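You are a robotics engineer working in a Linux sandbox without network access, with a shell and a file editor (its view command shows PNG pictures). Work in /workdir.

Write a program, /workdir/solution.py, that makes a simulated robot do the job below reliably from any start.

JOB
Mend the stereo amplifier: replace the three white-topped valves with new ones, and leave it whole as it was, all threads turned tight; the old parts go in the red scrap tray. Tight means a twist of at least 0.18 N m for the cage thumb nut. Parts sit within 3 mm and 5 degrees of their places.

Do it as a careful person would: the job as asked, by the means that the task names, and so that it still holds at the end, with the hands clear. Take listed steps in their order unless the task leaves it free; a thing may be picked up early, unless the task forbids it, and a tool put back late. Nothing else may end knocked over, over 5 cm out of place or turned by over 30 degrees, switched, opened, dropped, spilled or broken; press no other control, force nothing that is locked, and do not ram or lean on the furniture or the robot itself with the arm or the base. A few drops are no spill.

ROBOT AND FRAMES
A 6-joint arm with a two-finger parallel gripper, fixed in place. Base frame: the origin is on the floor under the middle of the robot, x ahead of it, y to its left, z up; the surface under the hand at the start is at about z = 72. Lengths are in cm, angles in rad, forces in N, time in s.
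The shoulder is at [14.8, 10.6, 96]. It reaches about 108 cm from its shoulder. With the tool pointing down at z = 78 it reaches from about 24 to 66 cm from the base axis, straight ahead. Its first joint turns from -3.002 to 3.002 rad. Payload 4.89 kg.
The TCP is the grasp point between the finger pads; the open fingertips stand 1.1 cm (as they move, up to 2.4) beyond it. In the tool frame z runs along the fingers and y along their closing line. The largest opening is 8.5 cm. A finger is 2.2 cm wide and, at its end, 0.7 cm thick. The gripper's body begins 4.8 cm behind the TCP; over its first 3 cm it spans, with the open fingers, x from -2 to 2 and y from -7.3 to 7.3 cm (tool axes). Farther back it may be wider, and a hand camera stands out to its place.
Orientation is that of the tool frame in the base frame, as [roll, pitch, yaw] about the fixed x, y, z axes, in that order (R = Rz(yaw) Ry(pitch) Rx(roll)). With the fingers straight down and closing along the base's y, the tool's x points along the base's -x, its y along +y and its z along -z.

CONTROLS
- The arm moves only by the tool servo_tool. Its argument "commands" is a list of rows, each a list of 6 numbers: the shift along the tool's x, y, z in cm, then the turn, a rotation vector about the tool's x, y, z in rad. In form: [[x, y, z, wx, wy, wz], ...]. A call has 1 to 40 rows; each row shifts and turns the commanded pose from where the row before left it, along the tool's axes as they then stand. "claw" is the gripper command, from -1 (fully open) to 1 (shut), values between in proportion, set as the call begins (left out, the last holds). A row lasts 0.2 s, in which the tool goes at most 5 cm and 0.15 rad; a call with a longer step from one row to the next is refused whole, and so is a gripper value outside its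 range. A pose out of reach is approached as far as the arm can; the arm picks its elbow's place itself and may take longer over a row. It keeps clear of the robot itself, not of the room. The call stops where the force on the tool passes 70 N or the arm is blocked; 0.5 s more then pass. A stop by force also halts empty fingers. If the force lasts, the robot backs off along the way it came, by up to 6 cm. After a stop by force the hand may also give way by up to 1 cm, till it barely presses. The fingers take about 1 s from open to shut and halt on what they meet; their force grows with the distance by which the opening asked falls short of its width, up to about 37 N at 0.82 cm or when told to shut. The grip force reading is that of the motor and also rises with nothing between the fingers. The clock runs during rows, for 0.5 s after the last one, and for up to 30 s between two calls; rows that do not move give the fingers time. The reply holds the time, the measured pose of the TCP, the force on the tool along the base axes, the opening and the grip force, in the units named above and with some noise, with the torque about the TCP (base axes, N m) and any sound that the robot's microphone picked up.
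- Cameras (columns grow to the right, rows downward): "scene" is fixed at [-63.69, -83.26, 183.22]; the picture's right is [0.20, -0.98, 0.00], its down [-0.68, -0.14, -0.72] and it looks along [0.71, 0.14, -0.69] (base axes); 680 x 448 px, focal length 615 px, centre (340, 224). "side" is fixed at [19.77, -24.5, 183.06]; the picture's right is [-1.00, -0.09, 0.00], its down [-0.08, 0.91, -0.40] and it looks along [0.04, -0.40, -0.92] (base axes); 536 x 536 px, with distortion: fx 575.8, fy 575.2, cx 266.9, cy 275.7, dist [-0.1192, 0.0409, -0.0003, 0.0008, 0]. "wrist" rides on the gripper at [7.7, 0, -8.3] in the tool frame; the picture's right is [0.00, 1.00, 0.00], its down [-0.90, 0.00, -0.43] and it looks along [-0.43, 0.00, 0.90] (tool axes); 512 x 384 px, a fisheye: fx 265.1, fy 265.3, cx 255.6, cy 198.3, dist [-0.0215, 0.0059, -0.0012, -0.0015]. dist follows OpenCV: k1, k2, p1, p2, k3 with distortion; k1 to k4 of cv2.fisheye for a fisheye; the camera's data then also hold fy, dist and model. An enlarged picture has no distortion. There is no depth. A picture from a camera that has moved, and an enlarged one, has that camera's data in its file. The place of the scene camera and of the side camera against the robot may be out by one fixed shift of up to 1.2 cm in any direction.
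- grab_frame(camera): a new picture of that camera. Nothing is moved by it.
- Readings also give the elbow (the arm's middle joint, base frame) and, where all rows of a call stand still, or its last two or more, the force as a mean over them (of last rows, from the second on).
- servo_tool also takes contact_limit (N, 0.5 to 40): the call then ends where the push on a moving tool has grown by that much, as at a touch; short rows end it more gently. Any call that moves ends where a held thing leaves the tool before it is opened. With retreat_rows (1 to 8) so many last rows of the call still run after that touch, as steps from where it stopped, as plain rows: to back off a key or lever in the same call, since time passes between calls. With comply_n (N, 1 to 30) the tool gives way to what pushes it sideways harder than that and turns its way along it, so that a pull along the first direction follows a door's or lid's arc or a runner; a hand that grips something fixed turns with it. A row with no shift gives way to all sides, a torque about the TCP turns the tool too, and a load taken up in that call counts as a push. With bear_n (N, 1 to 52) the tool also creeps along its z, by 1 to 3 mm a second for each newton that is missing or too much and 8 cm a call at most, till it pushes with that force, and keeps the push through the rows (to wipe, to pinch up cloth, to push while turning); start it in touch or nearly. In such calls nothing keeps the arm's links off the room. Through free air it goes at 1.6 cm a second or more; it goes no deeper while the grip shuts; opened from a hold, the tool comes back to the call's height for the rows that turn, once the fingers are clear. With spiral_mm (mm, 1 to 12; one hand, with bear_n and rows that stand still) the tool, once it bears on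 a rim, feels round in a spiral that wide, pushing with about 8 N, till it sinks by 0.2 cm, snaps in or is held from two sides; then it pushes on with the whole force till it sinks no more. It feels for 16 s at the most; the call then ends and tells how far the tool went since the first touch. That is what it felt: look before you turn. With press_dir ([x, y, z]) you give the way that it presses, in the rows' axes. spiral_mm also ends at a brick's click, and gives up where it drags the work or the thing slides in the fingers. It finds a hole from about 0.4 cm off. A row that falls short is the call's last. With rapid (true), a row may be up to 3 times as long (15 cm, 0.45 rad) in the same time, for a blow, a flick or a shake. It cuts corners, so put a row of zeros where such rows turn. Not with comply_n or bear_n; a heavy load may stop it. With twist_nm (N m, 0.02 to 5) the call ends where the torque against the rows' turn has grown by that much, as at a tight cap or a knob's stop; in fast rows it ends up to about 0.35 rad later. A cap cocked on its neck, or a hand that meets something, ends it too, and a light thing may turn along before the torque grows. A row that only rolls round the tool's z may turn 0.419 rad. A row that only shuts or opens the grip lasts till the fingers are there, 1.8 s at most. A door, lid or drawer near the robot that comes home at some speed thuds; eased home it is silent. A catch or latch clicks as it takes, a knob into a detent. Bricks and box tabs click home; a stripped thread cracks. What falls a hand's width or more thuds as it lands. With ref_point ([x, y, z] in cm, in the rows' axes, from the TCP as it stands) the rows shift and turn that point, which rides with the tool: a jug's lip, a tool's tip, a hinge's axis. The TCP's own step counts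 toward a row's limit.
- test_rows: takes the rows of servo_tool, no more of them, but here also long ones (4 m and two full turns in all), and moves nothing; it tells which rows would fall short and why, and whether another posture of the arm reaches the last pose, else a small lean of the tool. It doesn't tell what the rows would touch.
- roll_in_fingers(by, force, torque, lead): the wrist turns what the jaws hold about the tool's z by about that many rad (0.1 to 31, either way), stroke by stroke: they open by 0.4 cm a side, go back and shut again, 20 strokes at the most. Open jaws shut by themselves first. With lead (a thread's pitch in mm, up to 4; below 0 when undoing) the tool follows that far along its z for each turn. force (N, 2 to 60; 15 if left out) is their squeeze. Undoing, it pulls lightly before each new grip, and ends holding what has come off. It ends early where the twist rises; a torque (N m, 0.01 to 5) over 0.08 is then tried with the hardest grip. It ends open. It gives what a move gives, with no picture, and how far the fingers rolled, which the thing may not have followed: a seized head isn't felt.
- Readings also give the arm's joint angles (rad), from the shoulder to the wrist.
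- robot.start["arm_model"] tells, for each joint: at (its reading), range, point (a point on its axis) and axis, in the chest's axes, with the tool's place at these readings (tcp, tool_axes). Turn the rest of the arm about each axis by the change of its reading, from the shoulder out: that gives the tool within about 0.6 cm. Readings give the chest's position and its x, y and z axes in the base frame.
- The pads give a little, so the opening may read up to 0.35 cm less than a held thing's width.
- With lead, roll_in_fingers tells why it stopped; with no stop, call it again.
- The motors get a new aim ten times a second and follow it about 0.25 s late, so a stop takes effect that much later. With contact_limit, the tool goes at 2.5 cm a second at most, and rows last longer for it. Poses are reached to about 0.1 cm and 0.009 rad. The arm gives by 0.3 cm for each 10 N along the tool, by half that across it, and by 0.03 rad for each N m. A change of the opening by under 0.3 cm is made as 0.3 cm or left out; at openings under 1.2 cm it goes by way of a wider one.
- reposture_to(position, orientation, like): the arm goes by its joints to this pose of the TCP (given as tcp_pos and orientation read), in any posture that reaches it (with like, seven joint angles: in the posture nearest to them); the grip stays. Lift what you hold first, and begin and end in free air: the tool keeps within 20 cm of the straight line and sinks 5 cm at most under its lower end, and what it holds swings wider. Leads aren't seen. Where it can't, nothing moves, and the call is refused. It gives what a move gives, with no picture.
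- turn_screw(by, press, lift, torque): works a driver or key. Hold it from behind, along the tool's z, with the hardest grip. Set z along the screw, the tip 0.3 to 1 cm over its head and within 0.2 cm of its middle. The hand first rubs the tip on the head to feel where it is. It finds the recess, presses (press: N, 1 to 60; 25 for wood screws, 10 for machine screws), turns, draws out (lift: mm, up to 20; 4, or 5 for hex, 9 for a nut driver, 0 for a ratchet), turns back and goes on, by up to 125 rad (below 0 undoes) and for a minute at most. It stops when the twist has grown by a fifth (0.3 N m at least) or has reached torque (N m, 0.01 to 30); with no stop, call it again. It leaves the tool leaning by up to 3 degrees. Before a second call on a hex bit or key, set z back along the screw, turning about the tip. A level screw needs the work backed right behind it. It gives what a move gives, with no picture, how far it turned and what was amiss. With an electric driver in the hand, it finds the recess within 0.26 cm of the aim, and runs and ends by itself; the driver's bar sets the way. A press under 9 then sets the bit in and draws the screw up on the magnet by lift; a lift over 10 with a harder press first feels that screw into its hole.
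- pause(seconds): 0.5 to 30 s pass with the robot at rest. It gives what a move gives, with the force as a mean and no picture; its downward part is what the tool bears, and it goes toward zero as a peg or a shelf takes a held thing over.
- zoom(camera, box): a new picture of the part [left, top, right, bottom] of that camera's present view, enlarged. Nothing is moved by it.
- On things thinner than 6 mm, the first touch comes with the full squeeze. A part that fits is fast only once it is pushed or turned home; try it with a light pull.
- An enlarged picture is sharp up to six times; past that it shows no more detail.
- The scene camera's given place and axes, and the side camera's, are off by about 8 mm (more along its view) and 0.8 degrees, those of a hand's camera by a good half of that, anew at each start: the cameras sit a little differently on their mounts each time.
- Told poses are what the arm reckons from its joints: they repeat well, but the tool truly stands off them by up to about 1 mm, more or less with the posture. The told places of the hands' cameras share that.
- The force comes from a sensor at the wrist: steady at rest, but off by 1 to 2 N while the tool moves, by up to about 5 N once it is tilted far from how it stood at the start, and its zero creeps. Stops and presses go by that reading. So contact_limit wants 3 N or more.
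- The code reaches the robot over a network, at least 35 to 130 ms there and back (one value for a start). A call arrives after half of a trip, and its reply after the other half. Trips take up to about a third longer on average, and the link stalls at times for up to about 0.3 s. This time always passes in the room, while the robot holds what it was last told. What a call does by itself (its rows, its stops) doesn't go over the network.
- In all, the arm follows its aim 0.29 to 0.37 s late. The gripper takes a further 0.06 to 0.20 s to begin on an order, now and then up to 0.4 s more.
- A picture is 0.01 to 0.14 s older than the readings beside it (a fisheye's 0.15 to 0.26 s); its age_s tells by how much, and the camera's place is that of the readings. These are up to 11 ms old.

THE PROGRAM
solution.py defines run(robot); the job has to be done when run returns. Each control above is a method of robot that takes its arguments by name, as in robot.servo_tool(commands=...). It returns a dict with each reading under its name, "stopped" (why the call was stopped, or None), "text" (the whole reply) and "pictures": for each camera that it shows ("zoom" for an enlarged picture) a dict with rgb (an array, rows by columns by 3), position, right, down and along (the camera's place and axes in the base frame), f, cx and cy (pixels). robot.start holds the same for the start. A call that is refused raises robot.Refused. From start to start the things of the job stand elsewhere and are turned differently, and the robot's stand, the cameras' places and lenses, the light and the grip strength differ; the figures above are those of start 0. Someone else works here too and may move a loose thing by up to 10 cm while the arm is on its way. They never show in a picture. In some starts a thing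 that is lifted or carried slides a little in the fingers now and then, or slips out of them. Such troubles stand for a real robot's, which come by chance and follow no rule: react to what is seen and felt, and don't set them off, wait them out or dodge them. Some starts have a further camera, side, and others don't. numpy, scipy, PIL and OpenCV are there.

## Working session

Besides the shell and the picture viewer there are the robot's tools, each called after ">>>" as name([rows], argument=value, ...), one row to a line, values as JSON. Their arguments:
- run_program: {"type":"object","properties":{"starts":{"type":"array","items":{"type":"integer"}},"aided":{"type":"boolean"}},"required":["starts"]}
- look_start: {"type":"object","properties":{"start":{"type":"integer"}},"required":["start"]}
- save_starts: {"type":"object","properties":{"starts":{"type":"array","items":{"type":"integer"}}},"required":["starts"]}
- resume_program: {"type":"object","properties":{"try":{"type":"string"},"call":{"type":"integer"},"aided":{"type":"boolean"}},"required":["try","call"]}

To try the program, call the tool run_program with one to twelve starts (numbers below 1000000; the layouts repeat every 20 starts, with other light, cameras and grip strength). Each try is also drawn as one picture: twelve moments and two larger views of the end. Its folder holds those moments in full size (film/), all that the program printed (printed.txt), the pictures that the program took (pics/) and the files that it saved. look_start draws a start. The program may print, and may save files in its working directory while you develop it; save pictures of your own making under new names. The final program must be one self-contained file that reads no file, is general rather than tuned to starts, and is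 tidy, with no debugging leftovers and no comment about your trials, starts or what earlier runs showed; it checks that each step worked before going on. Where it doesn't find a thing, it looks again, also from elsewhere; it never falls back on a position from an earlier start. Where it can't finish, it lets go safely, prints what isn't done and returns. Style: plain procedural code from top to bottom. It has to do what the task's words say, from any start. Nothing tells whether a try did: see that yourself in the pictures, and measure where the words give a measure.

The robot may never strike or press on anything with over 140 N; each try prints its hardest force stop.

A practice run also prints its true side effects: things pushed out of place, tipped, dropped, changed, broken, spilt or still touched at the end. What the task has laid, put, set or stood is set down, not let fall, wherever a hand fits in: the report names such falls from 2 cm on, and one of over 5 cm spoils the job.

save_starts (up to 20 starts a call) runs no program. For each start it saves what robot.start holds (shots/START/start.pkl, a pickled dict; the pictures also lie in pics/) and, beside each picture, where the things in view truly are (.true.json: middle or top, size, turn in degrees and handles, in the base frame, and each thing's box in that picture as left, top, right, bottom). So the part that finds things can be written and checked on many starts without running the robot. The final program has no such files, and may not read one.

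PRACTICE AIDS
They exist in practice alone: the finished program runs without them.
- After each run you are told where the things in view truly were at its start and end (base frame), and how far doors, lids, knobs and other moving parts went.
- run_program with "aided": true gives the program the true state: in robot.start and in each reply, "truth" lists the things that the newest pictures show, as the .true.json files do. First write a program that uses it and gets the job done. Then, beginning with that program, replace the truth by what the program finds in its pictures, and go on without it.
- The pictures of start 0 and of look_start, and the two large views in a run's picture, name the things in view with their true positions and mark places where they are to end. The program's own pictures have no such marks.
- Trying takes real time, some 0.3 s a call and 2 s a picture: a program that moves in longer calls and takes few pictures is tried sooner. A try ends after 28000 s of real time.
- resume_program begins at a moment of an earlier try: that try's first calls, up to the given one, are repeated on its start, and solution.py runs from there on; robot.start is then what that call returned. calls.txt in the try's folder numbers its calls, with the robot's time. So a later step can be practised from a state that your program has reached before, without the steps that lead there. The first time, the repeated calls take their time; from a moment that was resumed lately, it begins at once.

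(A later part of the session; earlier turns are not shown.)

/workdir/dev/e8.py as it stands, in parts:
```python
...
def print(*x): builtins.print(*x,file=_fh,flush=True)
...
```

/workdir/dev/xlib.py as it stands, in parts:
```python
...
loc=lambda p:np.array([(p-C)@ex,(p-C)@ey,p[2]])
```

>>> run_program(starts=[4,6,7,9,11,12,13,14,16,17], aided=true)

```text
start 4: the program ran to its end; ended at 779 s after 436 calls; force stops 0; side effects: none; picture: runs/009_start4/film.png
truly, at the start (base frame, cm): valve cage middle [33.2, -57.3, 86.4], turned -135.0 degrees; mirror-topped valve middle [65.8, -41.0, 79.6], turned -135.0 degrees; mirror-topped valve middle [61.9, -44.9, 79.6], turned -135.0 degrees; mirror-topped valve middle [31.6, -58.9, 84.4], turned -135.0 degrees; mirror-topped valve middle [58.0, -48.8, 79.6], turned -135.0 degrees; cage thumb nut middle [40.9, -49.6, 90.6], turned -135.0 degrees; cage thumb nut middle [25.6, -64.9, 90.6], turned -135.0 degrees; white-topped valve middle [38.1, -52.4, 84.4], turned -135.0 degrees; white-topped valve middle [34.9, -55.6, 84.4], turned -135.0 degrees; white-topped valve middle [28.4, -62.1, 84.4], turned -135.0 degrees; scrap top [20.2, -86.6, 75.2], turned -135.0 degrees
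truly, at the end (base frame, cm): valve cage middle [56.5, -36.3, 78.2], turned -139.0 degrees; mirror-topped valve middle [38.1, -52.4, 84.3], turned -135.0 degrees; mirror-topped valve middle [34.9, -55.6, 84.3], turned -135.0 degrees; mirror-topped valve middle [31.6, -58.9, 84.4], turned -135.0 degrees; mirror-topped valve middle [28.4, -62.2, 84.3], turned -135.0 degrees; cage thumb nut middle [40.9, -49.6, 90.6], turned 5.0 degrees; cage thumb nut middle [25.6, -64.9, 90.6], turned 37.0 degrees; white-topped valve middle [17.1, -90.2, 76.8], turned -136.0 degrees; white-topped valve middle [20.8, -86.1, 76.8], turned -134.0 degrees; white-topped valve middle [23.6, -83.0, 76.8], turned -135.0 degrees; scrap top [20.2, -86.6, 75.2], turned -135.0 degrees; stereo amplifier middle [35.7, -59.7, 83.1], turned -135.0 degrees; beige repair board middle [35.4, -59.4, 74.0], turned -135.0 degrees
truly, parts that move: badge press plunger slides from 0 (shut) to 31 (open) mm: -0 at the start, -0 to -0 on the way, -0 at the end; badge die slide slides from 0 (shut) to 100 (open) mm: 0 at the start, 0 to 0 on the way, 0 at the end

start 6: the program ran to its end; ended at 915 s after 505 calls; force stops 2, the hardest at 87 N; side effects: va nut on the floor; picture: runs/009_start6/film.png
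truly, at the start (base frame, cm): valve cage middle [22.6, -46.7, 86.4], turned -135.0 degrees; mirror-topped valve middle [55.2, -30.4, 79.6], turned -135.0 degrees; mirror-topped valve middle [51.3, -34.3, 79.6], turned -135.0 degrees; mirror-topped valve middle [21.0, -48.3, 84.4], turned -135.0 degrees; mirror-topped valve middle [47.4, -38.2, 79.6], turned -135.0 degrees; cage thumb nut middle [30.3, -39.0, 90.6], turned -135.0 degrees; cage thumb nut middle [15.0, -54.3, 90.6], turned -135.0 degrees; white-topped valve middle [27.5, -41.8, 84.4], turned -135.0 degrees; white-topped valve middle [24.3, -45.0, 84.4], turned -135.0 degrees; white-topped valve middle [17.8, -51.5, 84.4], turned -135.0 degrees; scrap top [9.6, -76.0, 75.2], turned -135.0 degrees; stereo amplifier middle [25.1, -49.1, 83.1], turned -135.0 degrees; red scrap tray middle [9.6, -76.0, 76.5], turned -135.0 degrees; beige repair board middle [24.8, -48.8, 74.0], turned -135.0 degrees
truly, at the end (base frame, cm): valve cage middle [19.3, -47.1, 87.4], turned -142.0 degrees; mirror-topped valve middle [26.0, -47.5, 81.5], turned 127.0 degrees; mirror-topped valve middle [8.9, -55.5, 76.4], turned -54.0 degrees; mirror-topped valve middle [24.7, -44.8, 84.4], turned -142.0 degrees; mirror-topped valve middle [15.2, -65.6, 76.3], turned 65.0 degrees; cage thumb nut middle [7.3, -59.1, 0.7], turned 137.0 degrees; cage thumb nut middle [23.8, -74.6, 73.4], turned 72.0 degrees; white-topped valve middle [6.5, -79.3, 76.8], turned -136.0 degrees; white-topped valve middle [28.0, -42.0, 84.5], turned -142.0 degrees; white-topped valve middle [20.1, -48.3, 85.0], turned -150.0 degrees; scrap top [9.8, -75.8, 75.2], turned -135.0 degrees; stereo amplifier middle [28.6, -46.1, 83.1], turned -143.0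 degrees; beige repair board middle [24.8, -48.8, 74.0], turned -135.0 degrees
truly, parts that move: badge press plunger slides from 0 (shut) to 31 (open) mm: -0 at the start, -0 to -0 on the way, -0 at the end; badge die slide slides from 0 (shut) to 100 (open) mm: 0 at the start, 0 to 0 on the way, 0 at the end

start 7: the program ran to its end; ended at 727 s after 430 calls; force stops 0; side effects: none; picture: runs/009_start7/film.png
truly, at the start (base frame, cm): valve cage middle [33.2, -57.3, 86.4], turned -135.0 degrees; mirror-topped valve middle [65.8, -41.0, 79.6], turned -135.0 degrees; mirror-topped valve middle [61.9, -44.9, 79.6], turned -135.0 degrees; mirror-topped valve middle [31.6, -58.9, 84.4], turned -135.0 degrees; mirror-topped valve middle [58.0, -48.8, 79.6], turned -135.0 degrees; cage thumb nut middle [40.9, -49.6, 90.6], turned -135.0 degrees; cage thumb nut middle [25.6, -64.9, 90.6], turned -135.0 degrees; white-topped valve middle [38.1, -52.4, 84.4], turned -135.0 degrees; white-topped valve middle [34.9, -55.6, 84.4], turned -135.0 degrees; white-topped valve middle [28.4, -62.1, 84.4], turned -135.0 degrees; scrap top [20.2, -86.6, 75.2], turned -135.0 degrees
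truly, at the end (base frame, cm): valve cage middle [33.2, -57.3, 86.4], turned -136.0 degrees; mirror-topped valve middle [38.1, -52.4, 84.4], turned -135.0 degrees; mirror-topped valve middle [34.9, -55.7, 84.4], turned -135.0 degrees; mirror-topped valve middle [31.6, -58.9, 84.4], turned -135.0 degrees; mirror-topped valve middle [28.4, -62.2, 84.4], turned -135.0 degrees; cage thumb nut middle [40.9, -49.6, 90.6], turned -13.0 degrees; cage thumb nut middle [25.6, -64.9, 90.6], turned 1.0 degrees; white-topped valve middle [16.2, -91.0, 76.8], turned 45.0 degrees; white-topped valve middle [20.1, -86.8, 76.8], turned 45.0 degrees; white-topped valve middle [23.6, -83.2, 76.8], turned 45.0 degrees; scrap top [20.2, -86.6, 75.2], turned -135.0 degrees; stereo amplifier middle [35.7, -59.7, 83.1], turned -135.0 degrees; beige repair board middle [35.4, -59.4, 74.0], turned -135.0 degrees
truly, parts that move: badge press plunger slides from 0 (shut) to 31 (open) mm: -0 at the start, -0 to -0 on the way, -0 at the end; badge die slide slides from 0 (shut) to 100 (open) mm: 0 at the start, 0 to 0 on the way, 0 at the end

start 9: the program ran to its end; ended at 762 s after 430 calls; force stops 0; side effects: none; picture: runs/009_start9/film.png
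truly, at the start (base frame, cm): valve cage middle [36.8, -60.8, 86.4], turned -135.0 degrees; mirror-topped valve middle [69.3, -44.5, 79.6], turned -135.0 degrees; mirror-topped valve middle [65.4, -48.4, 79.6], turned -135.0 degrees; mirror-topped valve middle [35.2, -62.4, 84.4], turned -135.0 degrees; mirror-topped valve middle [61.5, -52.3, 79.6], turned -135.0 degrees; cage thumb nut middle [44.4, -53.2, 90.6], turned -135.0 degrees; cage thumb nut middle [29.1, -68.4, 90.6], turned -135.0 degrees; white-topped valve middle [41.7, -55.9, 84.4], turned -135.0 degrees; white-topped valve middle [38.4, -59.2, 84.4], turned -135.0 degrees; white-topped valve middle [31.9, -65.7, 84.4], turned -135.0 degrees; scrap top [23.7, -90.2, 75.2], turned -135.0 degrees
truly, at the end (base frame, cm): valve cage middle [36.8, -60.8, 86.4], turned -135.0 degrees; mirror-topped valve middle [41.7, -56.0, 84.4], turned -135.0 degrees; mirror-topped valve middle [38.4, -59.2, 84.4], turned -135.0 degrees; mirror-topped valve middle [35.2, -62.4, 84.4], turned -135.0 degrees; mirror-topped valve middle [31.9, -65.7, 84.3], turned -135.0 degrees; cage thumb nut middle [44.4, -53.2, 90.6], turned -10.0 degrees; cage thumb nut middle [29.1, -68.4, 90.6], turned -25.0 degrees; white-topped valve middle [20.0, -94.0, 76.8], turned 45.0 degrees; white-topped valve middle [24.0, -90.2, 76.8], turned 45.0 degrees; white-topped valve middle [26.9, -86.7, 76.8], turned 45.0 degrees; scrap top [23.7, -90.2, 75.2], turned -135.0 degrees; stereo amplifier middle [39.3, -63.3, 83.1], turned -135.0 degrees; beige repair board middle [38.9, -62.9, 74.0], turned -135.0 degrees; leaflet middle [57.9, -83.6, 85.3], turned -133.0 degrees
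truly, parts that move: badge press plunger slides from 0 (shut) to 31 (open) mm: -0 at the start, -0 to -0 on the way, -0 at the end; badge die slide slides from 0 (shut) to 100 (open) mm: 0 at the start, 0 to 0 on the way, 0 at the end

start 11: the program ran to its end; ended at 765 s after 429 calls; force stops 0; side effects: none; picture: runs/009_start11/film.png
truly, at the start (base frame, cm): valve cage middle [26.2, -50.2, 86.4], turned -135.0 degrees; mirror-topped valve middle [58.7, -33.9, 79.6], turned -135.0 degrees; mirror-topped valve middle [54.8, -37.8, 79.6], turned -135.0 degrees; mirror-topped valve middle [24.5, -51.8, 84.4], turned -135.0 degrees; mirror-topped valve middle [50.9, -41.7, 79.6], turned -135.0 degrees; cage thumb nut middle [33.8, -42.6, 90.6], turned -135.0 degrees; cage thumb nut middle [18.5, -57.8, 90.6], turned -135.0 degrees; white-topped valve middle [31.1, -45.3, 84.4], turned -135.0 degrees; white-topped valve middle [27.8, -48.6, 84.4], turned -135.0 degrees; white-topped valve middle [21.3, -55.1, 84.4], turned -135.0 degrees; scrap top [13.1, -79.5, 75.2], turned -135.0 degrees; stereo amplifier middle [28.6, -52.7, 83.1], turned -135.0 degrees
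truly, at the end (base frame, cm): valve cage middle [26.2, -50.1, 86.4], turned -135.0 degrees; mirror-topped valve middle [31.0, -45.4, 84.4], turned -135.0 degrees; mirror-topped valve middle [27.8, -48.6, 84.4], turned -135.0 degrees; mirror-topped valve middle [24.5, -51.8, 84.4], turned -135.0 degrees; mirror-topped valve middle [21.3, -55.1, 84.3], turned -135.0 degrees; cage thumb nut middle [33.8, -42.6, 90.6], turned -11.0 degrees; cage thumb nut middle [18.5, -57.8, 90.6], turned -6.0 degrees; white-topped valve middle [9.6, -83.2, 76.8], turned 45.0 degrees; white-topped valve middle [13.0, -79.7, 76.8], turned 45.0 degrees; white-topped valve middle [16.4, -75.8, 76.8], turned -135.0 degrees; scrap top [13.1, -79.5, 75.2], turned -135.0 degrees; stereo amplifier middle [28.6, -52.7, 83.1], turned -135.0 degrees; beige repair board middle [28.3, -52.3, 74.0], turned -135.0 degrees
truly, parts that move: badge press plunger slides from 0 (shut) to 31 (open) mm: -0 at the start, -0 to -0 on the way, -0 at the end; badge die slide slides from 0 (shut) to 100 (open) mm: 0 at the start, 0 to 0 on the way, 0 at the end

start 12: the program ran to its end; ended at 739 s after 434 calls; force stops 0; side effects: none; picture: runs/009_start12/film.png
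truly, at the start (base frame, cm): valve cage middle [19.1, -57.3, 86.4], turned -135.0 degrees; mirror-topped valve middle [51.6, -41.0, 79.6], turned -135.0 degrees; mirror-topped valve middle [47.7, -44.9, 79.6], turned -135.0 degrees; mirror-topped valve middle [17.5, -58.9, 84.4], turned -135.0 degrees; mirror-topped valve middle [43.9, -48.8, 79.6], turned -135.0 degrees; cage thumb nut middle [26.7, -49.6, 90.6], turned -135.0 degrees; cage thumb nut middle [11.5, -64.9, 90.6], turned -135.0 degrees; white-topped valve middle [24.0, -52.4, 84.4], turned -135.0 degrees; white-topped valve middle [20.7, -55.6, 84.4], turned -135.0 degrees; white-topped valve middle [14.2, -62.2, 84.4], turned -135.0 degrees; scrap top [6.0, -86.6, 75.2], turned -135.0 degrees
truly, at the end (base frame, cm): valve cage middle [19.1, -57.3, 86.4], turned -135.0 degrees; mirror-topped valve middle [24.0, -52.4, 84.4], turned -135.0 degrees; mirror-topped valve middle [20.7, -55.7, 84.4], turned -135.0 degrees; mirror-topped valve middle [17.5, -58.9, 84.4], turned -135.0 degrees; mirror-topped valve middle [14.2, -62.2, 84.4], turned -135.0 degrees; cage thumb nut middle [26.7, -49.6, 90.6], turned -27.0 degrees; cage thumb nut middle [11.5, -64.9, 90.6], turned 18.0 degrees; white-topped valve middle [3.0, -89.9, 76.8], turned -136.0 degrees; white-topped valve middle [5.7, -86.6, 76.8], turned 44.0 degrees; white-topped valve middle [9.3, -83.1, 76.8], turned 44.0 degrees; scrap top [6.0, -86.6, 75.2], turned -135.0 degrees; stereo amplifier middle [21.6, -59.8, 83.1], turned -135.0 degrees; beige repair board middle [21.2, -59.4, 74.0], turned -135.0 degrees
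truly, parts that move: badge press plunger slides from 0 (shut) to 31 (open) mm: -0 at the start, -0 to -0 on the way, -0 at the end; badge die slide slides from 0 (shut) to 100 (open) mm: 0 at the start, 0 to 0 on the way, 0 at the end

start 13: the program ran to its end; ended at 673 s after 402 calls; force stops 0; side effects: none; picture: runs/009_start13/film.png
truly, at the start (base frame, cm): valve cage middle [19.1, -57.3, 86.4], turned -135.0 degrees; mirror-topped valve middle [51.6, -41.0, 79.6], turned -135.0 degrees; mirror-topped valve middle [47.7, -44.9, 79.6], turned -135.0 degrees; mirror-topped valve middle [17.5, -58.9, 84.4], turned -135.0 degrees; mirror-topped valve middle [43.9, -48.8, 79.6], turned -135.0 degrees; cage thumb nut middle [26.7, -49.6, 90.6], turned -135.0 degrees; cage thumb nut middle [11.5, -64.9, 90.6], turned -135.0 degrees; white-topped valve middle [24.0, -52.4, 84.4], turned -135.0 degrees; white-topped valve middle [20.7, -55.6, 84.4], turned -135.0 degrees; white-topped valve middle [14.2, -62.2, 84.4], turned -135.0 degrees; scrap top [6.0, -86.6, 75.2], turned -135.0 degrees; stereo amplifier middle [21.6, -59.7, 83.1], turned -135.0 degrees; beige repair board middle [21.2, -59.4, 74.0], turned -135.0 degrees
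truly, at the end (base frame, cm): valve cage middle [19.1, -57.2, 86.4], turned -135.0 degrees; mirror-topped valve middle [24.0, -52.4, 84.4], turned -135.0 degrees; mirror-topped valve middle [20.7, -55.7, 84.4], turned -135.0 degrees; mirror-topped valve middle [17.5, -58.9, 84.4], turned -135.0 degrees; mirror-topped valve middle [14.2, -62.2, 84.4], turned -135.0 degrees; cage thumb nut middle [0.4, -73.0, 75.5], turned -116.0 degrees; cage thumb nut middle [11.5, -64.9, 90.6], turned -6.0 degrees; white-topped valve middle [2.7, -90.4, 76.8], turned -135.0 degrees; white-topped valve middle [6.1, -86.7, 76.8], turned -134.0 degrees; white-topped valve middle [9.4, -83.1, 76.8], turned 45.0 degrees; scrap top [6.0, -86.6, 75.2], turned -135.0 degrees; stereo amplifier middle [21.6, -59.7, 83.1], turned -135.0 degrees; beige repair board middle [21.2, -59.4, 74.0], turned -135.0 degrees
truly, parts that move: badge press plunger slides from 0 (shut) to 31 (open) mm: -0 at the start, -0 to -0 on the way, -0 at the end; badge die slide slides from 0 (shut) to 100 (open) mm: 0 at the start, 0 to 0 on the way, 0 at the end

start 14: the program ran to its end; ended at 781 s after 435 calls; force stops 0; side effects: none; picture: runs/009_start14/film.png
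truly, at the start (base frame, cm): valve cage middle [29.7, -60.8, 86.4], turned -135.0 degrees; mirror-topped valve middle [62.2, -44.5, 79.6], turned -135.0 degrees; mirror-topped valve middle [58.3, -48.4, 79.6], turned -135.0 degrees; mirror-topped valve middle [28.1, -62.4, 84.4], turned -135.0 degrees; mirror-topped valve middle [54.5, -52.3, 79.6], turned -135.0 degrees; cage thumb nut middle [37.3, -53.2, 90.6], turned -135.0 degrees; cage thumb nut middle [22.1, -68.4, 90.6], turned -135.0 degrees; white-topped valve middle [34.6, -55.9, 84.4], turned -135.0 degrees; white-topped valve middle [31.3, -59.2, 84.4], turned -135.0 degrees; white-topped valve middle [24.8, -65.7, 84.4], turned -135.0 degrees; scrap top [16.6, -90.2, 75.2], turned -135.0 degrees
truly, at the end (base frame, cm): valve cage middle [29.7, -60.8, 86.4], turned -135.0 degrees; mirror-topped valve middle [34.6, -55.9, 84.3], turned -135.0 degrees; mirror-topped valve middle [31.3, -59.2, 84.3], turned -135.0 degrees; mirror-topped valve middle [28.1, -62.4, 84.4], turned -135.0 degrees; mirror-topped valve middle [24.8, -65.7, 84.4], turned -135.0 degrees; cage thumb nut middle [37.3, -53.2, 90.6], turned -20.0 degrees; cage thumb nut middle [22.1, -68.4, 90.6], turned 29.0 degrees; white-topped valve middle [13.1, -94.0, 76.8], turned 44.0 degrees; white-topped valve middle [15.9, -90.9, 76.8], turned 45.0 degrees; white-topped valve middle [19.8, -86.7, 76.8], turned 44.0 degrees; scrap top [16.6, -90.2, 75.2], turned -135.0 degrees; stereo amplifier middle [32.2, -63.3, 83.1], turned -135.0 degrees; beige repair board middle [31.8, -62.9, 74.0], turned -135.0 degrees
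truly, parts that move: badge press plunger slides from 0 (shut) to 31 (open) mm: -0 at the start, -0 to -0 on the way, -0 at the end; badge die slide slides from 0 (shut) to 100 (open) mm: 0 at the start, 0 to 0 on the way, 0 at the end

start 16: the program ran to its end; ended at 749 s after 435 calls; force stops 0; side effects: none; picture: runs/009_start16/film.png
truly, at the start (base frame, cm): valve cage middle [26.2, -64.3, 86.4], turned -135.0 degrees; mirror-topped valve middle [58.7, -48.1, 79.6], turned -135.0 degrees; mirror-topped valve middle [54.8, -52.0, 79.6], turned -135.0 degrees; mirror-topped valve middle [24.5, -66.0, 84.4], turned -135.0 degrees; mirror-topped valve middle [50.9, -55.9, 79.6], turned -135.0 degrees; cage thumb nut middle [33.8, -56.7, 90.6], turned -135.0 degrees; cage thumb nut middle [18.5, -72.0, 90.6], turned -135.0 degrees; white-topped valve middle [31.1, -59.5, 84.4], turned -135.0 degrees; white-topped valve middle [27.8, -62.7, 84.4], turned -135.0 degrees; white-topped valve middle [21.3, -69.2, 84.4], turned -135.0 degrees; scrap top [13.1, -93.7, 75.2], turned -135.0 degrees
truly, at the end (base frame, cm): valve cage middle [26.1, -64.3, 86.4], turned -135.0 degrees; mirror-topped valve middle [31.0, -59.5, 84.4], turned -135.0 degrees; mirror-topped valve middle [27.8, -62.7, 84.4], turned -135.0 degrees; mirror-topped valve middle [24.5, -66.0, 84.4], turned -135.0 degrees; mirror-topped valve middle [21.3, -69.2, 84.4], turned -135.0 degrees; cage thumb nut middle [33.8, -56.7, 90.6], turned -20.0 degrees; cage thumb nut middle [18.5, -72.0, 90.6], turned 20.0 degrees; white-topped valve middle [9.5, -97.4, 76.8], turned 45.0 degrees; white-topped valve middle [12.7, -93.9, 76.8], turned 45.0 degrees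; white-topped valve middle [16.2, -90.2, 76.8], turned 44.0 degrees; scrap top [13.1, -93.7, 75.2], turned -135.0 degrees; stereo amplifier middle [28.7, -66.8, 83.1], turned -135.0 degrees; beige repair board middle [28.3, -66.5, 74.0], turned -135.0 degrees
truly, parts that move: badge press plunger slides from 0 (shut) to 31 (open) mm: -0 at the start, -0 to -0 on the way, -0 at the end; badge die slide slides from 0 (shut) to 100 (open) mm: 0 at the start, 0 to 0 on the way, 0 at the end

start 17: the program ran to its end; ended at 929 s after 466 calls; force stops 3, the hardest at 82 N; side effects: va chassis was pushed out of place; picture: runs/009_start17/film.png
truly, at the start (base frame, cm): valve cage middle [15.6, -53.7, 86.4], turned -135.0 degrees; mirror-topped valve middle [48.1, -37.5, 79.6], turned -135.0 degrees; mirror-topped valve middle [44.2, -41.4, 79.6], turned -135.0 degrees; mirror-topped valve middle [13.9, -55.4, 84.4], turned -135.0 degrees; mirror-topped valve middle [40.3, -45.3, 79.6], turned -135.0 degrees; cage thumb nut middle [23.2, -46.1, 90.6], turned -135.0 degrees; cage thumb nut middle [7.9, -61.4, 90.6], turned -135.0 degrees; white-topped valve middle [20.4, -48.9, 84.4], turned -135.0 degrees; white-topped valve middle [17.2, -52.1, 84.4], turned -135.0 degrees; white-topped valve middle [10.7, -58.6, 84.4], turned -135.0 degrees; scrap top [2.5, -83.1, 75.2], turned -135.0 degrees; stereo amplifier middle [18.0, -56.2, 83.1], turned -135.0 degrees; beige repair board middle [17.7, -55.9, 74.0], turned -135.0 degrees
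truly, at the end (base frame, cm): valve cage middle [12.9, -52.2, 87.7], turned -151.0 degrees; mirror-topped valve middle [20.6, -52.7, 81.5], turned 109.0 degrees; mirror-topped valve middle [44.6, -41.1, 79.6], turned -135.0 degrees; mirror-topped valve middle [18.6, -50.2, 84.3], turned -146.0 degrees; mirror-topped valve middle [40.8, -45.0, 79.6], turned -135.0 degrees; cage thumb nut middle [-0.5, -60.3, 75.5], turned -124.0 degrees; cage thumb nut middle [-6.3, -65.8, 75.5], turned -118.0 degrees; white-topped valve middle [-0.6, -86.8, 76.8], turned 45.0 degrees; white-topped valve middle [22.4, -47.7, 84.4], turned -146.0 degrees; white-topped valve middle [14.7, -52.9, 84.5], turned -146.0 degrees; scrap top [3.1, -82.5, 75.2], turned -135.0 degrees; stereo amplifier middle [22.5, -51.8, 83.1], turned -146.0 degrees; beige repair board middle [18.2, -55.6, 74.0], turned -135.0 degrees
truly, parts that move: badge press plunger slides from 0 (shut) to 31 (open) mm: -0 at the start, -0 to -0 on the way, -0 at the end; badge die slide slides from 0 (shut) to 100 (open) mm: 0 at the start, 0 to 0 on the way, 0 at the end
```

```bash
cd /workdir; cat > dev/lg.py <<'EOF'
import pickle, json, sys, numpy as np
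from scipy.spatial.transform import Rotation as Rot
np.set_printoptions(precision=2,suppress=True,linewidth=220)
KNOWN=('time','tcp_pos','orientation','force','torque','width','finger_force','joint angles','elbow','joints allow','chest','mean force')
def load(d):
    L=[]
    with open(d+'/log.pkl','rb') as f:
        while 1:
            try: L.append(pickle.load(f))
            except EOFError: break
    return L
import glob
def frame(d):
    s=int(d.split('start')[-1].strip('/'))%20
    T=[t for f in glob.glob(f'/workdir/shots/{s}/pics/*.true.json') for t in json.load(open(f))['things']]
    cage=[t for t in T if t['name']=='valve cage'][0]
    return np.array([*(np.round(np.array(cage['centre'][:2])/.70711)*.70711),0]),np.radians(cage['yaw'])
def locf(d):
    C,a=frame(d); B=Rot.from_euler('z',a).as_matrix(); return lambda p:(np.array(p)-C)@B
def extra(e,n=90): return ' | '.join(l[:n] for l in (e['text'] or '').split('\n') if l and not l.startswith(KNOWN))
def line(i,e,loc,n=90):
    if e['tcp_pos'] is None: return f"{i} {e['call']} {e['stack'][-2:]}"
    a={k:v for k,v in e['args'].items() if k!='commands'}
    c=e['args'].get('commands')
    return f"{i} t{e['time']} {loc(e['tcp_pos'])} F{e['force']} Tz{e['torque'][2]} w{e['width']} q{e['joint angles'][-1]:.2f} {c[0] if c else ''} {a if a else ''} {'<'.join(e['stack'][-3:])} {extra(e,n)}"
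if __name__=='__main__':
    d=sys.argv[1]; L=load(d); loc=locf(d)
    a,b=int(sys.argv[2]),int(sys.argv[3])
    for i in range(a,min(b,len(L))):
        print(line(i,L[i],loc))
        if len(sys.argv)>4:
            for t in L[i].get('truth',[]):
                if sys.argv[4] in t['name']: print('      ',t['name'],loc(t.get('centre',t.get('top'))),t.get('yaw'),t.get('tilt'))
EOF
python3 - <<'EOF'
import sys; sys.path.insert(0,'dev')
from lg import *
for s in (4,6,7,9,11,12,13,14,16,17):
    d=f'runs/009_start{s}'; L=load(d); loc=locf(d); print('==',s)
    n=0
    for i,e in enumerate(L):
        x=extra(e,130)
        if e['tcp_pos'] is not None and x and 'force on the tool changed' not in x and 'torque grew' not in x and not x.startswith(('heard: pop','heard: snap','heard: a pop','heard: a snap')) and i>0:
            n+=1
            if n<5: print('  ',i,e['time'],loc(e['tcp_pos']),e['stack'][-2:],x[:220])
EOF
grep -h MOVED runs/009*/dbg.txt
```

```text
== 4
   145 281.2 [ 33.44   7.5  102.87] ['go:40', 'lay:130'] out of reach, approached as far as the arm can: row 10 (row 10: joint 3 at its end (1 is at the shoulder); short by 1.7 cm and 0.0
   156 298.4 [ 34.84   7.86 102.62] ['go:40', 'lay:135'] out of reach, approached as far as the arm can: row 8 (row 8: joint 3 at its end (1 is at the shoulder); short by 0.4 cm and 0.052
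   157 299.9 [ 34.7    7.71 102.59] ['go:40', 'lay:136'] out of reach, approached as far as the arm can: row 4 (row 4: joint 3 at its end (1 is at the shoulder); short by 0.2 cm and 0.14 
== 6
   108 208.3 [26.   -8.   99.35] ['go:40', 'put:122'] out of reach, approached as far as the arm can: row 1 (row 1: the arm would meet the robot's body; short by 3.7 cm and 0.0 rad)
   115 259.5 [25.99 -8.   99.24] ['grip:78', 'put:123'] heard: thud
   160 321.4 [35.01  6.8  88.7 ] ['go:40', 'lay:135'] out of reach, approached as far as the arm can: row 2 (row 2: the arm would meet the robot's body; short by 3.0 cm and 0.0 rad)
   161 322.2 [35.02  6.8  88.68] ['go:40', 'lay:135'] out of reach, approached as far as the arm can: row 1 (row 1: the arm would meet the robot's body; short by 1.8 cm and 0.122 rad)
== 7
   145 263.9 [ 33.19   7.64 102.88] ['go:40', 'lay:130'] out of reach, approached as far as the arm can: row 10 (row 10: joint 3 at its end (1 is at the shoulder); short by 1.8 cm and 0.0
   156 280.1 [ 34.9    7.81 102.52] ['go:40', 'lay:135'] out of reach, approached as far as the arm can: row 8 (row 8: joint 3 at its end (1 is at the shoulder); short by 0.4 cm and 0.052
   157 281.6 [ 34.82   7.71 102.65] ['go:40', 'lay:136'] out of reach, approached as far as the arm can: row 4 (row 4: joint 3 at its end (1 is at the shoulder); short by 0.2 cm and 0.14 
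== 9
   145 276.3 [ 27.92   6.58 102.9 ] ['go:40', 'lay:130'] out of reach, approached as far as the arm can: row 9 (row 9: joint 3 at its end (1 is at the shoulder); short by 3.0 cm and 0.0 r
   146 277.8 [ 28.91   6.67 101.89] ['go:40', 'lay:130'] out of reach, approached as far as the arm can: row 3 (row 3: joint 3 at its end (1 is at the shoulder); short by 0.9 cm and 0.14 
   156 292.4 [ 34.86   7.73 101.46] ['go:40', 'lay:135'] out of reach, approached as far as the arm can: row 7 (row 7: joint 3 at its end (1 is at the shoulder); short by 0.6 cm and 0.087
   157 293.3 [ 34.82   7.64 101.48] ['go:40', 'lay:136'] out of reach, approached as far as the arm can: row 1 (row 1: joint 3 at its end (1 is at the shoulder); short by 0.2 cm and 0.07 
== 11
== 12
   145 266.6 [ 33.84   7.53 102.86] ['go:40', 'lay:130'] out of reach, approached as far as the arm can: row 10 (row 10: joint 3 at its end (1 is at the shoulder); short by 1.2 cm and 0.0
   156 283.1 [ 34.86   7.89 102.61] ['go:40', 'lay:135'] out of reach, approached as far as the arm can: row 8 (row 8: joint 3 at its end (1 is at the shoulder); short by 0.4 cm and 0.052
   157 284.6 [ 34.71   7.78 102.68] ['go:40', 'lay:136'] out of reach, approached as far as the arm can: row 4 (row 4: joint 3 at its end (1 is at the shoulder); short by 0.2 cm and 0.14 
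== 13
   145 267.8 [ 33.63   7.67 102.86] ['go:40', 'lay:130'] out of reach, approached as far as the arm can: row 10 (row 10: joint 3 at its end (1 is at the shoulder); short by 1.4 cm and 0.0
   156 284.0 [ 34.93   7.83 102.57] ['go:40', 'lay:135'] out of reach, approached as far as the arm can: row 8 (row 8: joint 3 at its end (1 is at the shoulder); short by 0.4 cm and 0.052
   157 285.5 [ 34.79   7.7  102.61] ['go:40', 'lay:136'] out of reach, approached as far as the arm can: row 4 (row 4: joint 3 at its end (1 is at the shoulder); short by 0.2 cm and 0.14 
   325 542.2 [-10.79  -0.04  93.73] ['spin:42', 'screw:157'] stopped in row 3: the held thing left the tool; the commanded pose is now the measured one
== 14
   145 279.1 [ 29.24   6.79 102.9 ] ['go:40', 'lay:130'] out of reach, approached as far as the arm can: row 9 (row 9: joint 3 at its end (1 is at the shoulder); short by 1.7 cm and 0.0 r
   146 280.5 [ 30.23   6.85 101.62] ['go:40', 'lay:130'] out of reach, approached as far as the arm can: row 3 (row 3: joint 3 at its end (1 is at the shoulder); short by 0.5 cm and 0.07 
   156 294.9 [ 34.96   7.76 101.57] ['go:40', 'lay:135'] out of reach, approached as far as the arm can: row 7 (row 7: joint 3 at its end (1 is at the shoulder); short by 0.5 cm and 0.07 
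   157 295.9 [ 34.82   7.63 101.6 ] ['go:40', 'lay:136'] out of reach, approached as far as the arm can: row 1 (row 1: joint 3 at its end (1 is at the shoulder); short by 0.2 cm and 0.07 
== 16
   145 271.2 [ 25.11   6.07 102.91] ['go:40', 'lay:130'] out of reach, approached as far as the arm can: row 8 (row 8: joint 3 at its end (1 is at the shoulder); short by 1.6 cm and 0.0 r
   146 272.4 [ 25.72   6.14 102.37] ['go:40', 'lay:130'] out of reach, approached as far as the arm can: row 2 (row 2: joint 3 at its end (1 is at the shoulder); short by 1.1 cm and 0.14 
   156 286.1 [ 34.89   7.54 100.45] ['go:40', 'lay:135'] out of reach, approached as far as the arm can: row 6 (row 6: joint 3 at its end (1 is at the shoulder); short by 0.8 cm and 0.105
   157 287.0 [ 34.84   7.44 100.43] ['go:40', 'lay:136'] out of reach, approached as far as the arm can: row 1 (row 1: joint 3 at its end (1 is at the shoulder); short by 0.2 cm and 0.105
== 17
   63 115.7 [ 16.42  -7.04 100.12] ['go:40', 'put:122'] out of reach, approached as far as the arm can: row 8 (row 8: the arm would meet the robot's body; short by 3.7 cm and 0.0 rad)
   66 116.7 [16.5  -7.07 99.78] ['go:40', 'put:122'] out of reach, approached as far as the arm can: row 1 (row 1: the arm would meet the robot's body; short by 4.1 cm and 0.0 rad)
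   73 169.5 [16.49 -7.08 99.78] ['grip:78', 'put:123'] heard: thud
   74 170.4 [16.49 -7.08 99.78] ['go:40', 'put:123'] out of reach, approached as far as the arm can: row 1 (row 1: the arm would meet the robot's body; short by 4.2 cm and 0.0 rad)
MOVED mirror [-34.5  11.5   0. ] [-34.9  11.7  79.5]
MOVED valve cage [-28.5  -5.    0. ] [-34.1  -4.4  81.2]
MOVED nut [20. -8.  0.] [16.  -6.7 75.5]
MOVED nut [26. -8.  0.] [24.1 -6.9 75.5]
MOVED valve cage [-28.5  -5.    0. ] [-32.3  -4.6  81.2]
```

```bash
cd /workdir; grep -c MOVED runs/009*/dbg.txt | tr '\n' ' '; python3 - <<'EOF'
import sys; sys.path.insert(0,'dev')
from lg import *
def track(s,word):
    d=f'runs/009_start{s}'; L=load(d); loc=locf(d); last=None
    for i,e in enumerate(L):
        for t in e.get('truth',[]):
            if t['name']==word:
                c=loc(t.get('centre',t.get('top')))
                if last is None or np.linalg.norm(c-last)>.25: print(s,i,e['time'],e['call'],word,c,t['yaw'],t.get('tilt'),'tcp',loc(e['tcp_pos']) if e['tcp_pos'] else '',e['stack'][-2:]); last=c
track(4,'valve cage')
track(17,'valve cage')
EOF
python3 dev/lg.py runs/009_start13 316 330 nut | cut -c1-260
```

```text
runs/009_start11/dbg.txt:0 runs/009_start12/dbg.txt:0 runs/009_start13/dbg.txt:0 runs/009_start14/dbg.txt:0 runs/009_start16/dbg.txt:0 runs/009_start17/dbg.txt:4 runs/009_start4/dbg.txt:0 runs/009_start6/dbg.txt:1 runs/009_start7/dbg.txt:0 runs/009_start9/dbg.txt:0 4 0 0.0 start valve cage [ 0.04 -0.01 86.4 ] -135.0 0 tcp [-42.91 -15.28 118.76] ['_run_code:88', '_run_module_as_main:203']
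4 118 244.5 servo_tool valve cage [  0.04  -0.01 100.1 ] -135.0 0 tcp [ -0.02  -0.   106.9 ] ['servo:17', 'go:40']
4 120 246.9 servo_tool valve cage [-28.6   -4.89 100.1 ] -135.0 0 tcp [-28.56  -4.92 106.89] ['go:40', 'put:122']
4 123 248.7 servo_tool valve cage [-28.53  -4.96  82.2 ] -135.0 0 tcp [-28.5   -4.93  89.01] ['go:40', 'put:122']
4 124 252.1 servo_tool valve cage [-28.46  -4.89  81.2 ] -135.0 0 tcp [-28.51  -4.91  87.96] ['go:40', 'put:123']
4 296 511.1 servo_tool valve cage [-31.07   2.11  79.7 ] -139.0 81 tcp [-28.51  -4.99  87.91] ['servo:17', 'go:40']
4 297 512.6 servo_tool valve cage [-31.28   1.62  78.2 ] -139.0 90 tcp [-28.51  -4.99  87.93] ['servo:17', 'grip:78']
17 0 0.0 start valve cage [-0.06  0.   86.4 ] -135.0 0 tcp [-11.85   3.12 113.24] ['_run_code:88', '_run_module_as_main:203']
17 128 317.0 servo_tool valve cage [ -0.06   0.   100.1 ] -135.0 0 tcp [ -0.07  -0.04 106.85] ['servo:17', 'go:40']
17 130 319.3 servo_tool valve cage [-28.63  -4.95 100.1 ] -135.0 0 tcp [-28.61  -5.   106.84] ['go:40', 'put:122']
17 133 320.9 servo_tool valve cage [-28.56  -4.88  82.2 ] -135.0 0 tcp [-28.59  -4.94  88.93] ['go:40', 'put:122']
17 134 323.9 servo_tool valve cage [-28.56  -5.02  81.2 ] -135.0 0 tcp [-28.54  -5.    87.97] ['go:40', 'put:123']
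17 271 613.8 servo_tool valve cage [-33.15  -4.38  81.2 ] -131.0 0 tcp [10.65  7.87 89.25] ['go:40', 'new:139']
17 275 622.6 servo_tool valve cage [-33.58  -4.38  81.2 ] -130.0 0 tcp [ 4.59  8.27 88.9 ] ['go:38', 'new:140']
17 276 625.0 servo_tool valve cage [-34.14  -4.38  81.2 ] -130.0 0 tcp [-28.34   8.17 105.6 ] ['go:40', 'new:140']
17 334 697.6 servo_tool valve cage [-34.14  -4.38 100.3 ] -134.0 1 tcp [-34.11  -4.45 106.99] ['servo:17', 'go:40']
17 335 702.1 servo_tool valve cage [  0.01   0.07 100.3 ] -134.0 1 tcp [  0.04   0.02 106.93] ['servo:17', 'go:40']
17 337 707.5 servo_tool valve cage [ 0.08  0.14 89.4 ] -135.0 1 tcp [ 0.1   0.07 96.12] ['servo:17', 'go:40']
17 340 710.2 servo_tool valve cage [ 0.51 -0.42 88.6 ] -136.0 8 tcp [ 0.12  0.08 96.09] ['servo:17', 'grip:78']
17 356 726.7 servo_tool valve cage [ 0.51 -2.68 87.4 ] -145.0 24 tcp [-10.73   0.07  94.99] ['go:40', 'screw:153']
17 395 782.5 servo_tool valve cage [ 0.65 -2.83 87.6 ] -148.0 21 tcp [10.72  0.11 91.94] ['spin:42', 'screw:159']
17 425 850.9 servo_tool valve cage [ 0.79 -2.97 87.8 ] -151.0 19 tcp [10.79 -0.   91.38] ['spin:42', 'screw:159']
316 grab_frame ['things:91', 'screw:153']
       cage thumb nut [24.34 -2.1  75.5 ] -116.0 0
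       cage thumb nut [25.96 -7.97 75.5 ] -121.0 0
317 zoom ['zoom:59', 'screw:153']
       cage thumb nut [24.34 -2.1  75.5 ] -116.0 0
       cage thumb nut [25.96 -7.97 75.5 ] -121.0 0
318 t527.8 [-10.82  -0.08  93.74] F[0.4, 0.2, 0.8] Tz-0.01 w0.0 q-2.85 30 {'contact_limit': 4} servo:17<go:40<screw:154 stopped in row 16: the force on the tool changed by as much as was asked; the commanded po
       cage thumb nut [24.34 -2.1  75.5 ] -116.0 0
       cage thumb nut [25.96 -7.97 75.5 ] -121.0 0
319 t528.7 [-10.82  -0.08  93.74] F[0.6, 0.5, 3.6] Tz-0.01 w0.0 q-2.85 1  servo:17<screw:156 
       cage thumb nut [24.34 -2.1  75.5 ] -116.0 0
       cage thumb nut [25.96 -7.97 75.5 ] -121.0 0
320 t532.4 [-10.85  -0.02  93.73] F[0.9, 1.0, 8.5] Tz0.0 w0.0 q2.86 15 {'twist_nm': 0.12} servo:17<spin:42<screw:157 
       cage thumb nut [24.34 -2.1  75.5 ] -116.0 0
       cage thumb nut [25.96 -7.97 75.5 ] -121.0 0
321 t534.3 [-10.85  -0.02  93.73] F[-0.1, 0.3, 0.1] Tz0.0 w3.8 q2.86 1 {'claw': 0.10588235294117654} servo:17<grip:78<screw:159 
       cage thumb nut [24.34 -2.1  75.5 ] -116.0 0
       cage thumb nut [25.96 -7.97 75.5 ] -121.0 0
322 t538.0 [-10.84   0.01  93.62] F[0.6, 0.5, 0.1] Tz0.0 w3.8 q-2.85 15  servo:17<spin:42<screw:159 
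       cage thumb nut [24.34 -2.1  75.5 ] -116.0 0
       cage thumb nut [25.96 -7.97 75.5 ] -121.0 0
323 t539.7 [-10.83  -0.01  93.73] F[0.2, 0.9, 3.0] Tz-0.01 w0.0 q-2.85 1 {'claw': 1} servo:17<grip:78<screw:159 
       cage thumb nut [24.34 -2.1  75.5 ] -116.0 0
       cage thumb nut [25.96 -7.97 75.5 ] -121.0 0
324 t540.6 [-10.83  -0.01  93.73] F[-0.1, 1.4, 5.0] Tz-0.01 w0.0 q-2.85 1  servo:17<screw:156 
       cage thumb nut [24.34 -2.1  75.5 ] -116.0 0
       cage thumb nut [25.96 -7.97 75.5 ] -121.0 0
325 t542.2 [-10.79  -0.04  93.73] F[0.6, -0.7, 0.9] Tz0.0 w0.0 q-1.98 15 {'twist_nm': 0.12} servo:17<spin:42<screw:157 stopped in row 3: the held thing left the tool; the commanded pose is now the measured one
       cage thumb nut [24.34 -2.1  75.5 ] -116.0 0
       cage thumb nut [25.96 -7.97 75.5 ] -121.0 0
326 t543.5 [-10.79  -0.04  93.73] F[0.3, -0.2, 0.1] Tz0.0 w0.0 q-1.97 3  servo:17<screw:161 
       cage thumb nut [24.34 -2.1  75.5 ] -116.0 0
       cage thumb nut [25.96 -7.97 75.5 ] -121.0 0
327 t544.8 [-10.79  -0.04  93.73] F[0.6, 0.3, -0.3] Tz0.0 w0.0 q-1.96 3  servo:17<screw:161 
       cage thumb nut [24.34 -2.1  75.5 ] -116.0 0
       cage thumb nut [25.96 -7.97 75.5 ] -121.0 0
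328 t546.0 [-10.78  -0.05  93.73] F[0.2, 0.1, 0.0] Tz-0.01 w0.0 q-1.95 3  servo:17<screw:161 
       cage thumb nut [24.34 -2.1  75.5 ] -116.0 0
       cage thumb nut [25.96 -7.97 75.5 ] -121.0 0
329 t547.4 [-10.78  -0.05  93.73] F[1.0, 0.4, 0.0] Tz0.0 w0.0 q-1.94 3  servo:17<screw:161 
       cage thumb nut [24.34 -2.1  75.5 ] -116.0 0
       cage thumb nut [25.96 -7.97 75.5 ] -121.0 0
```

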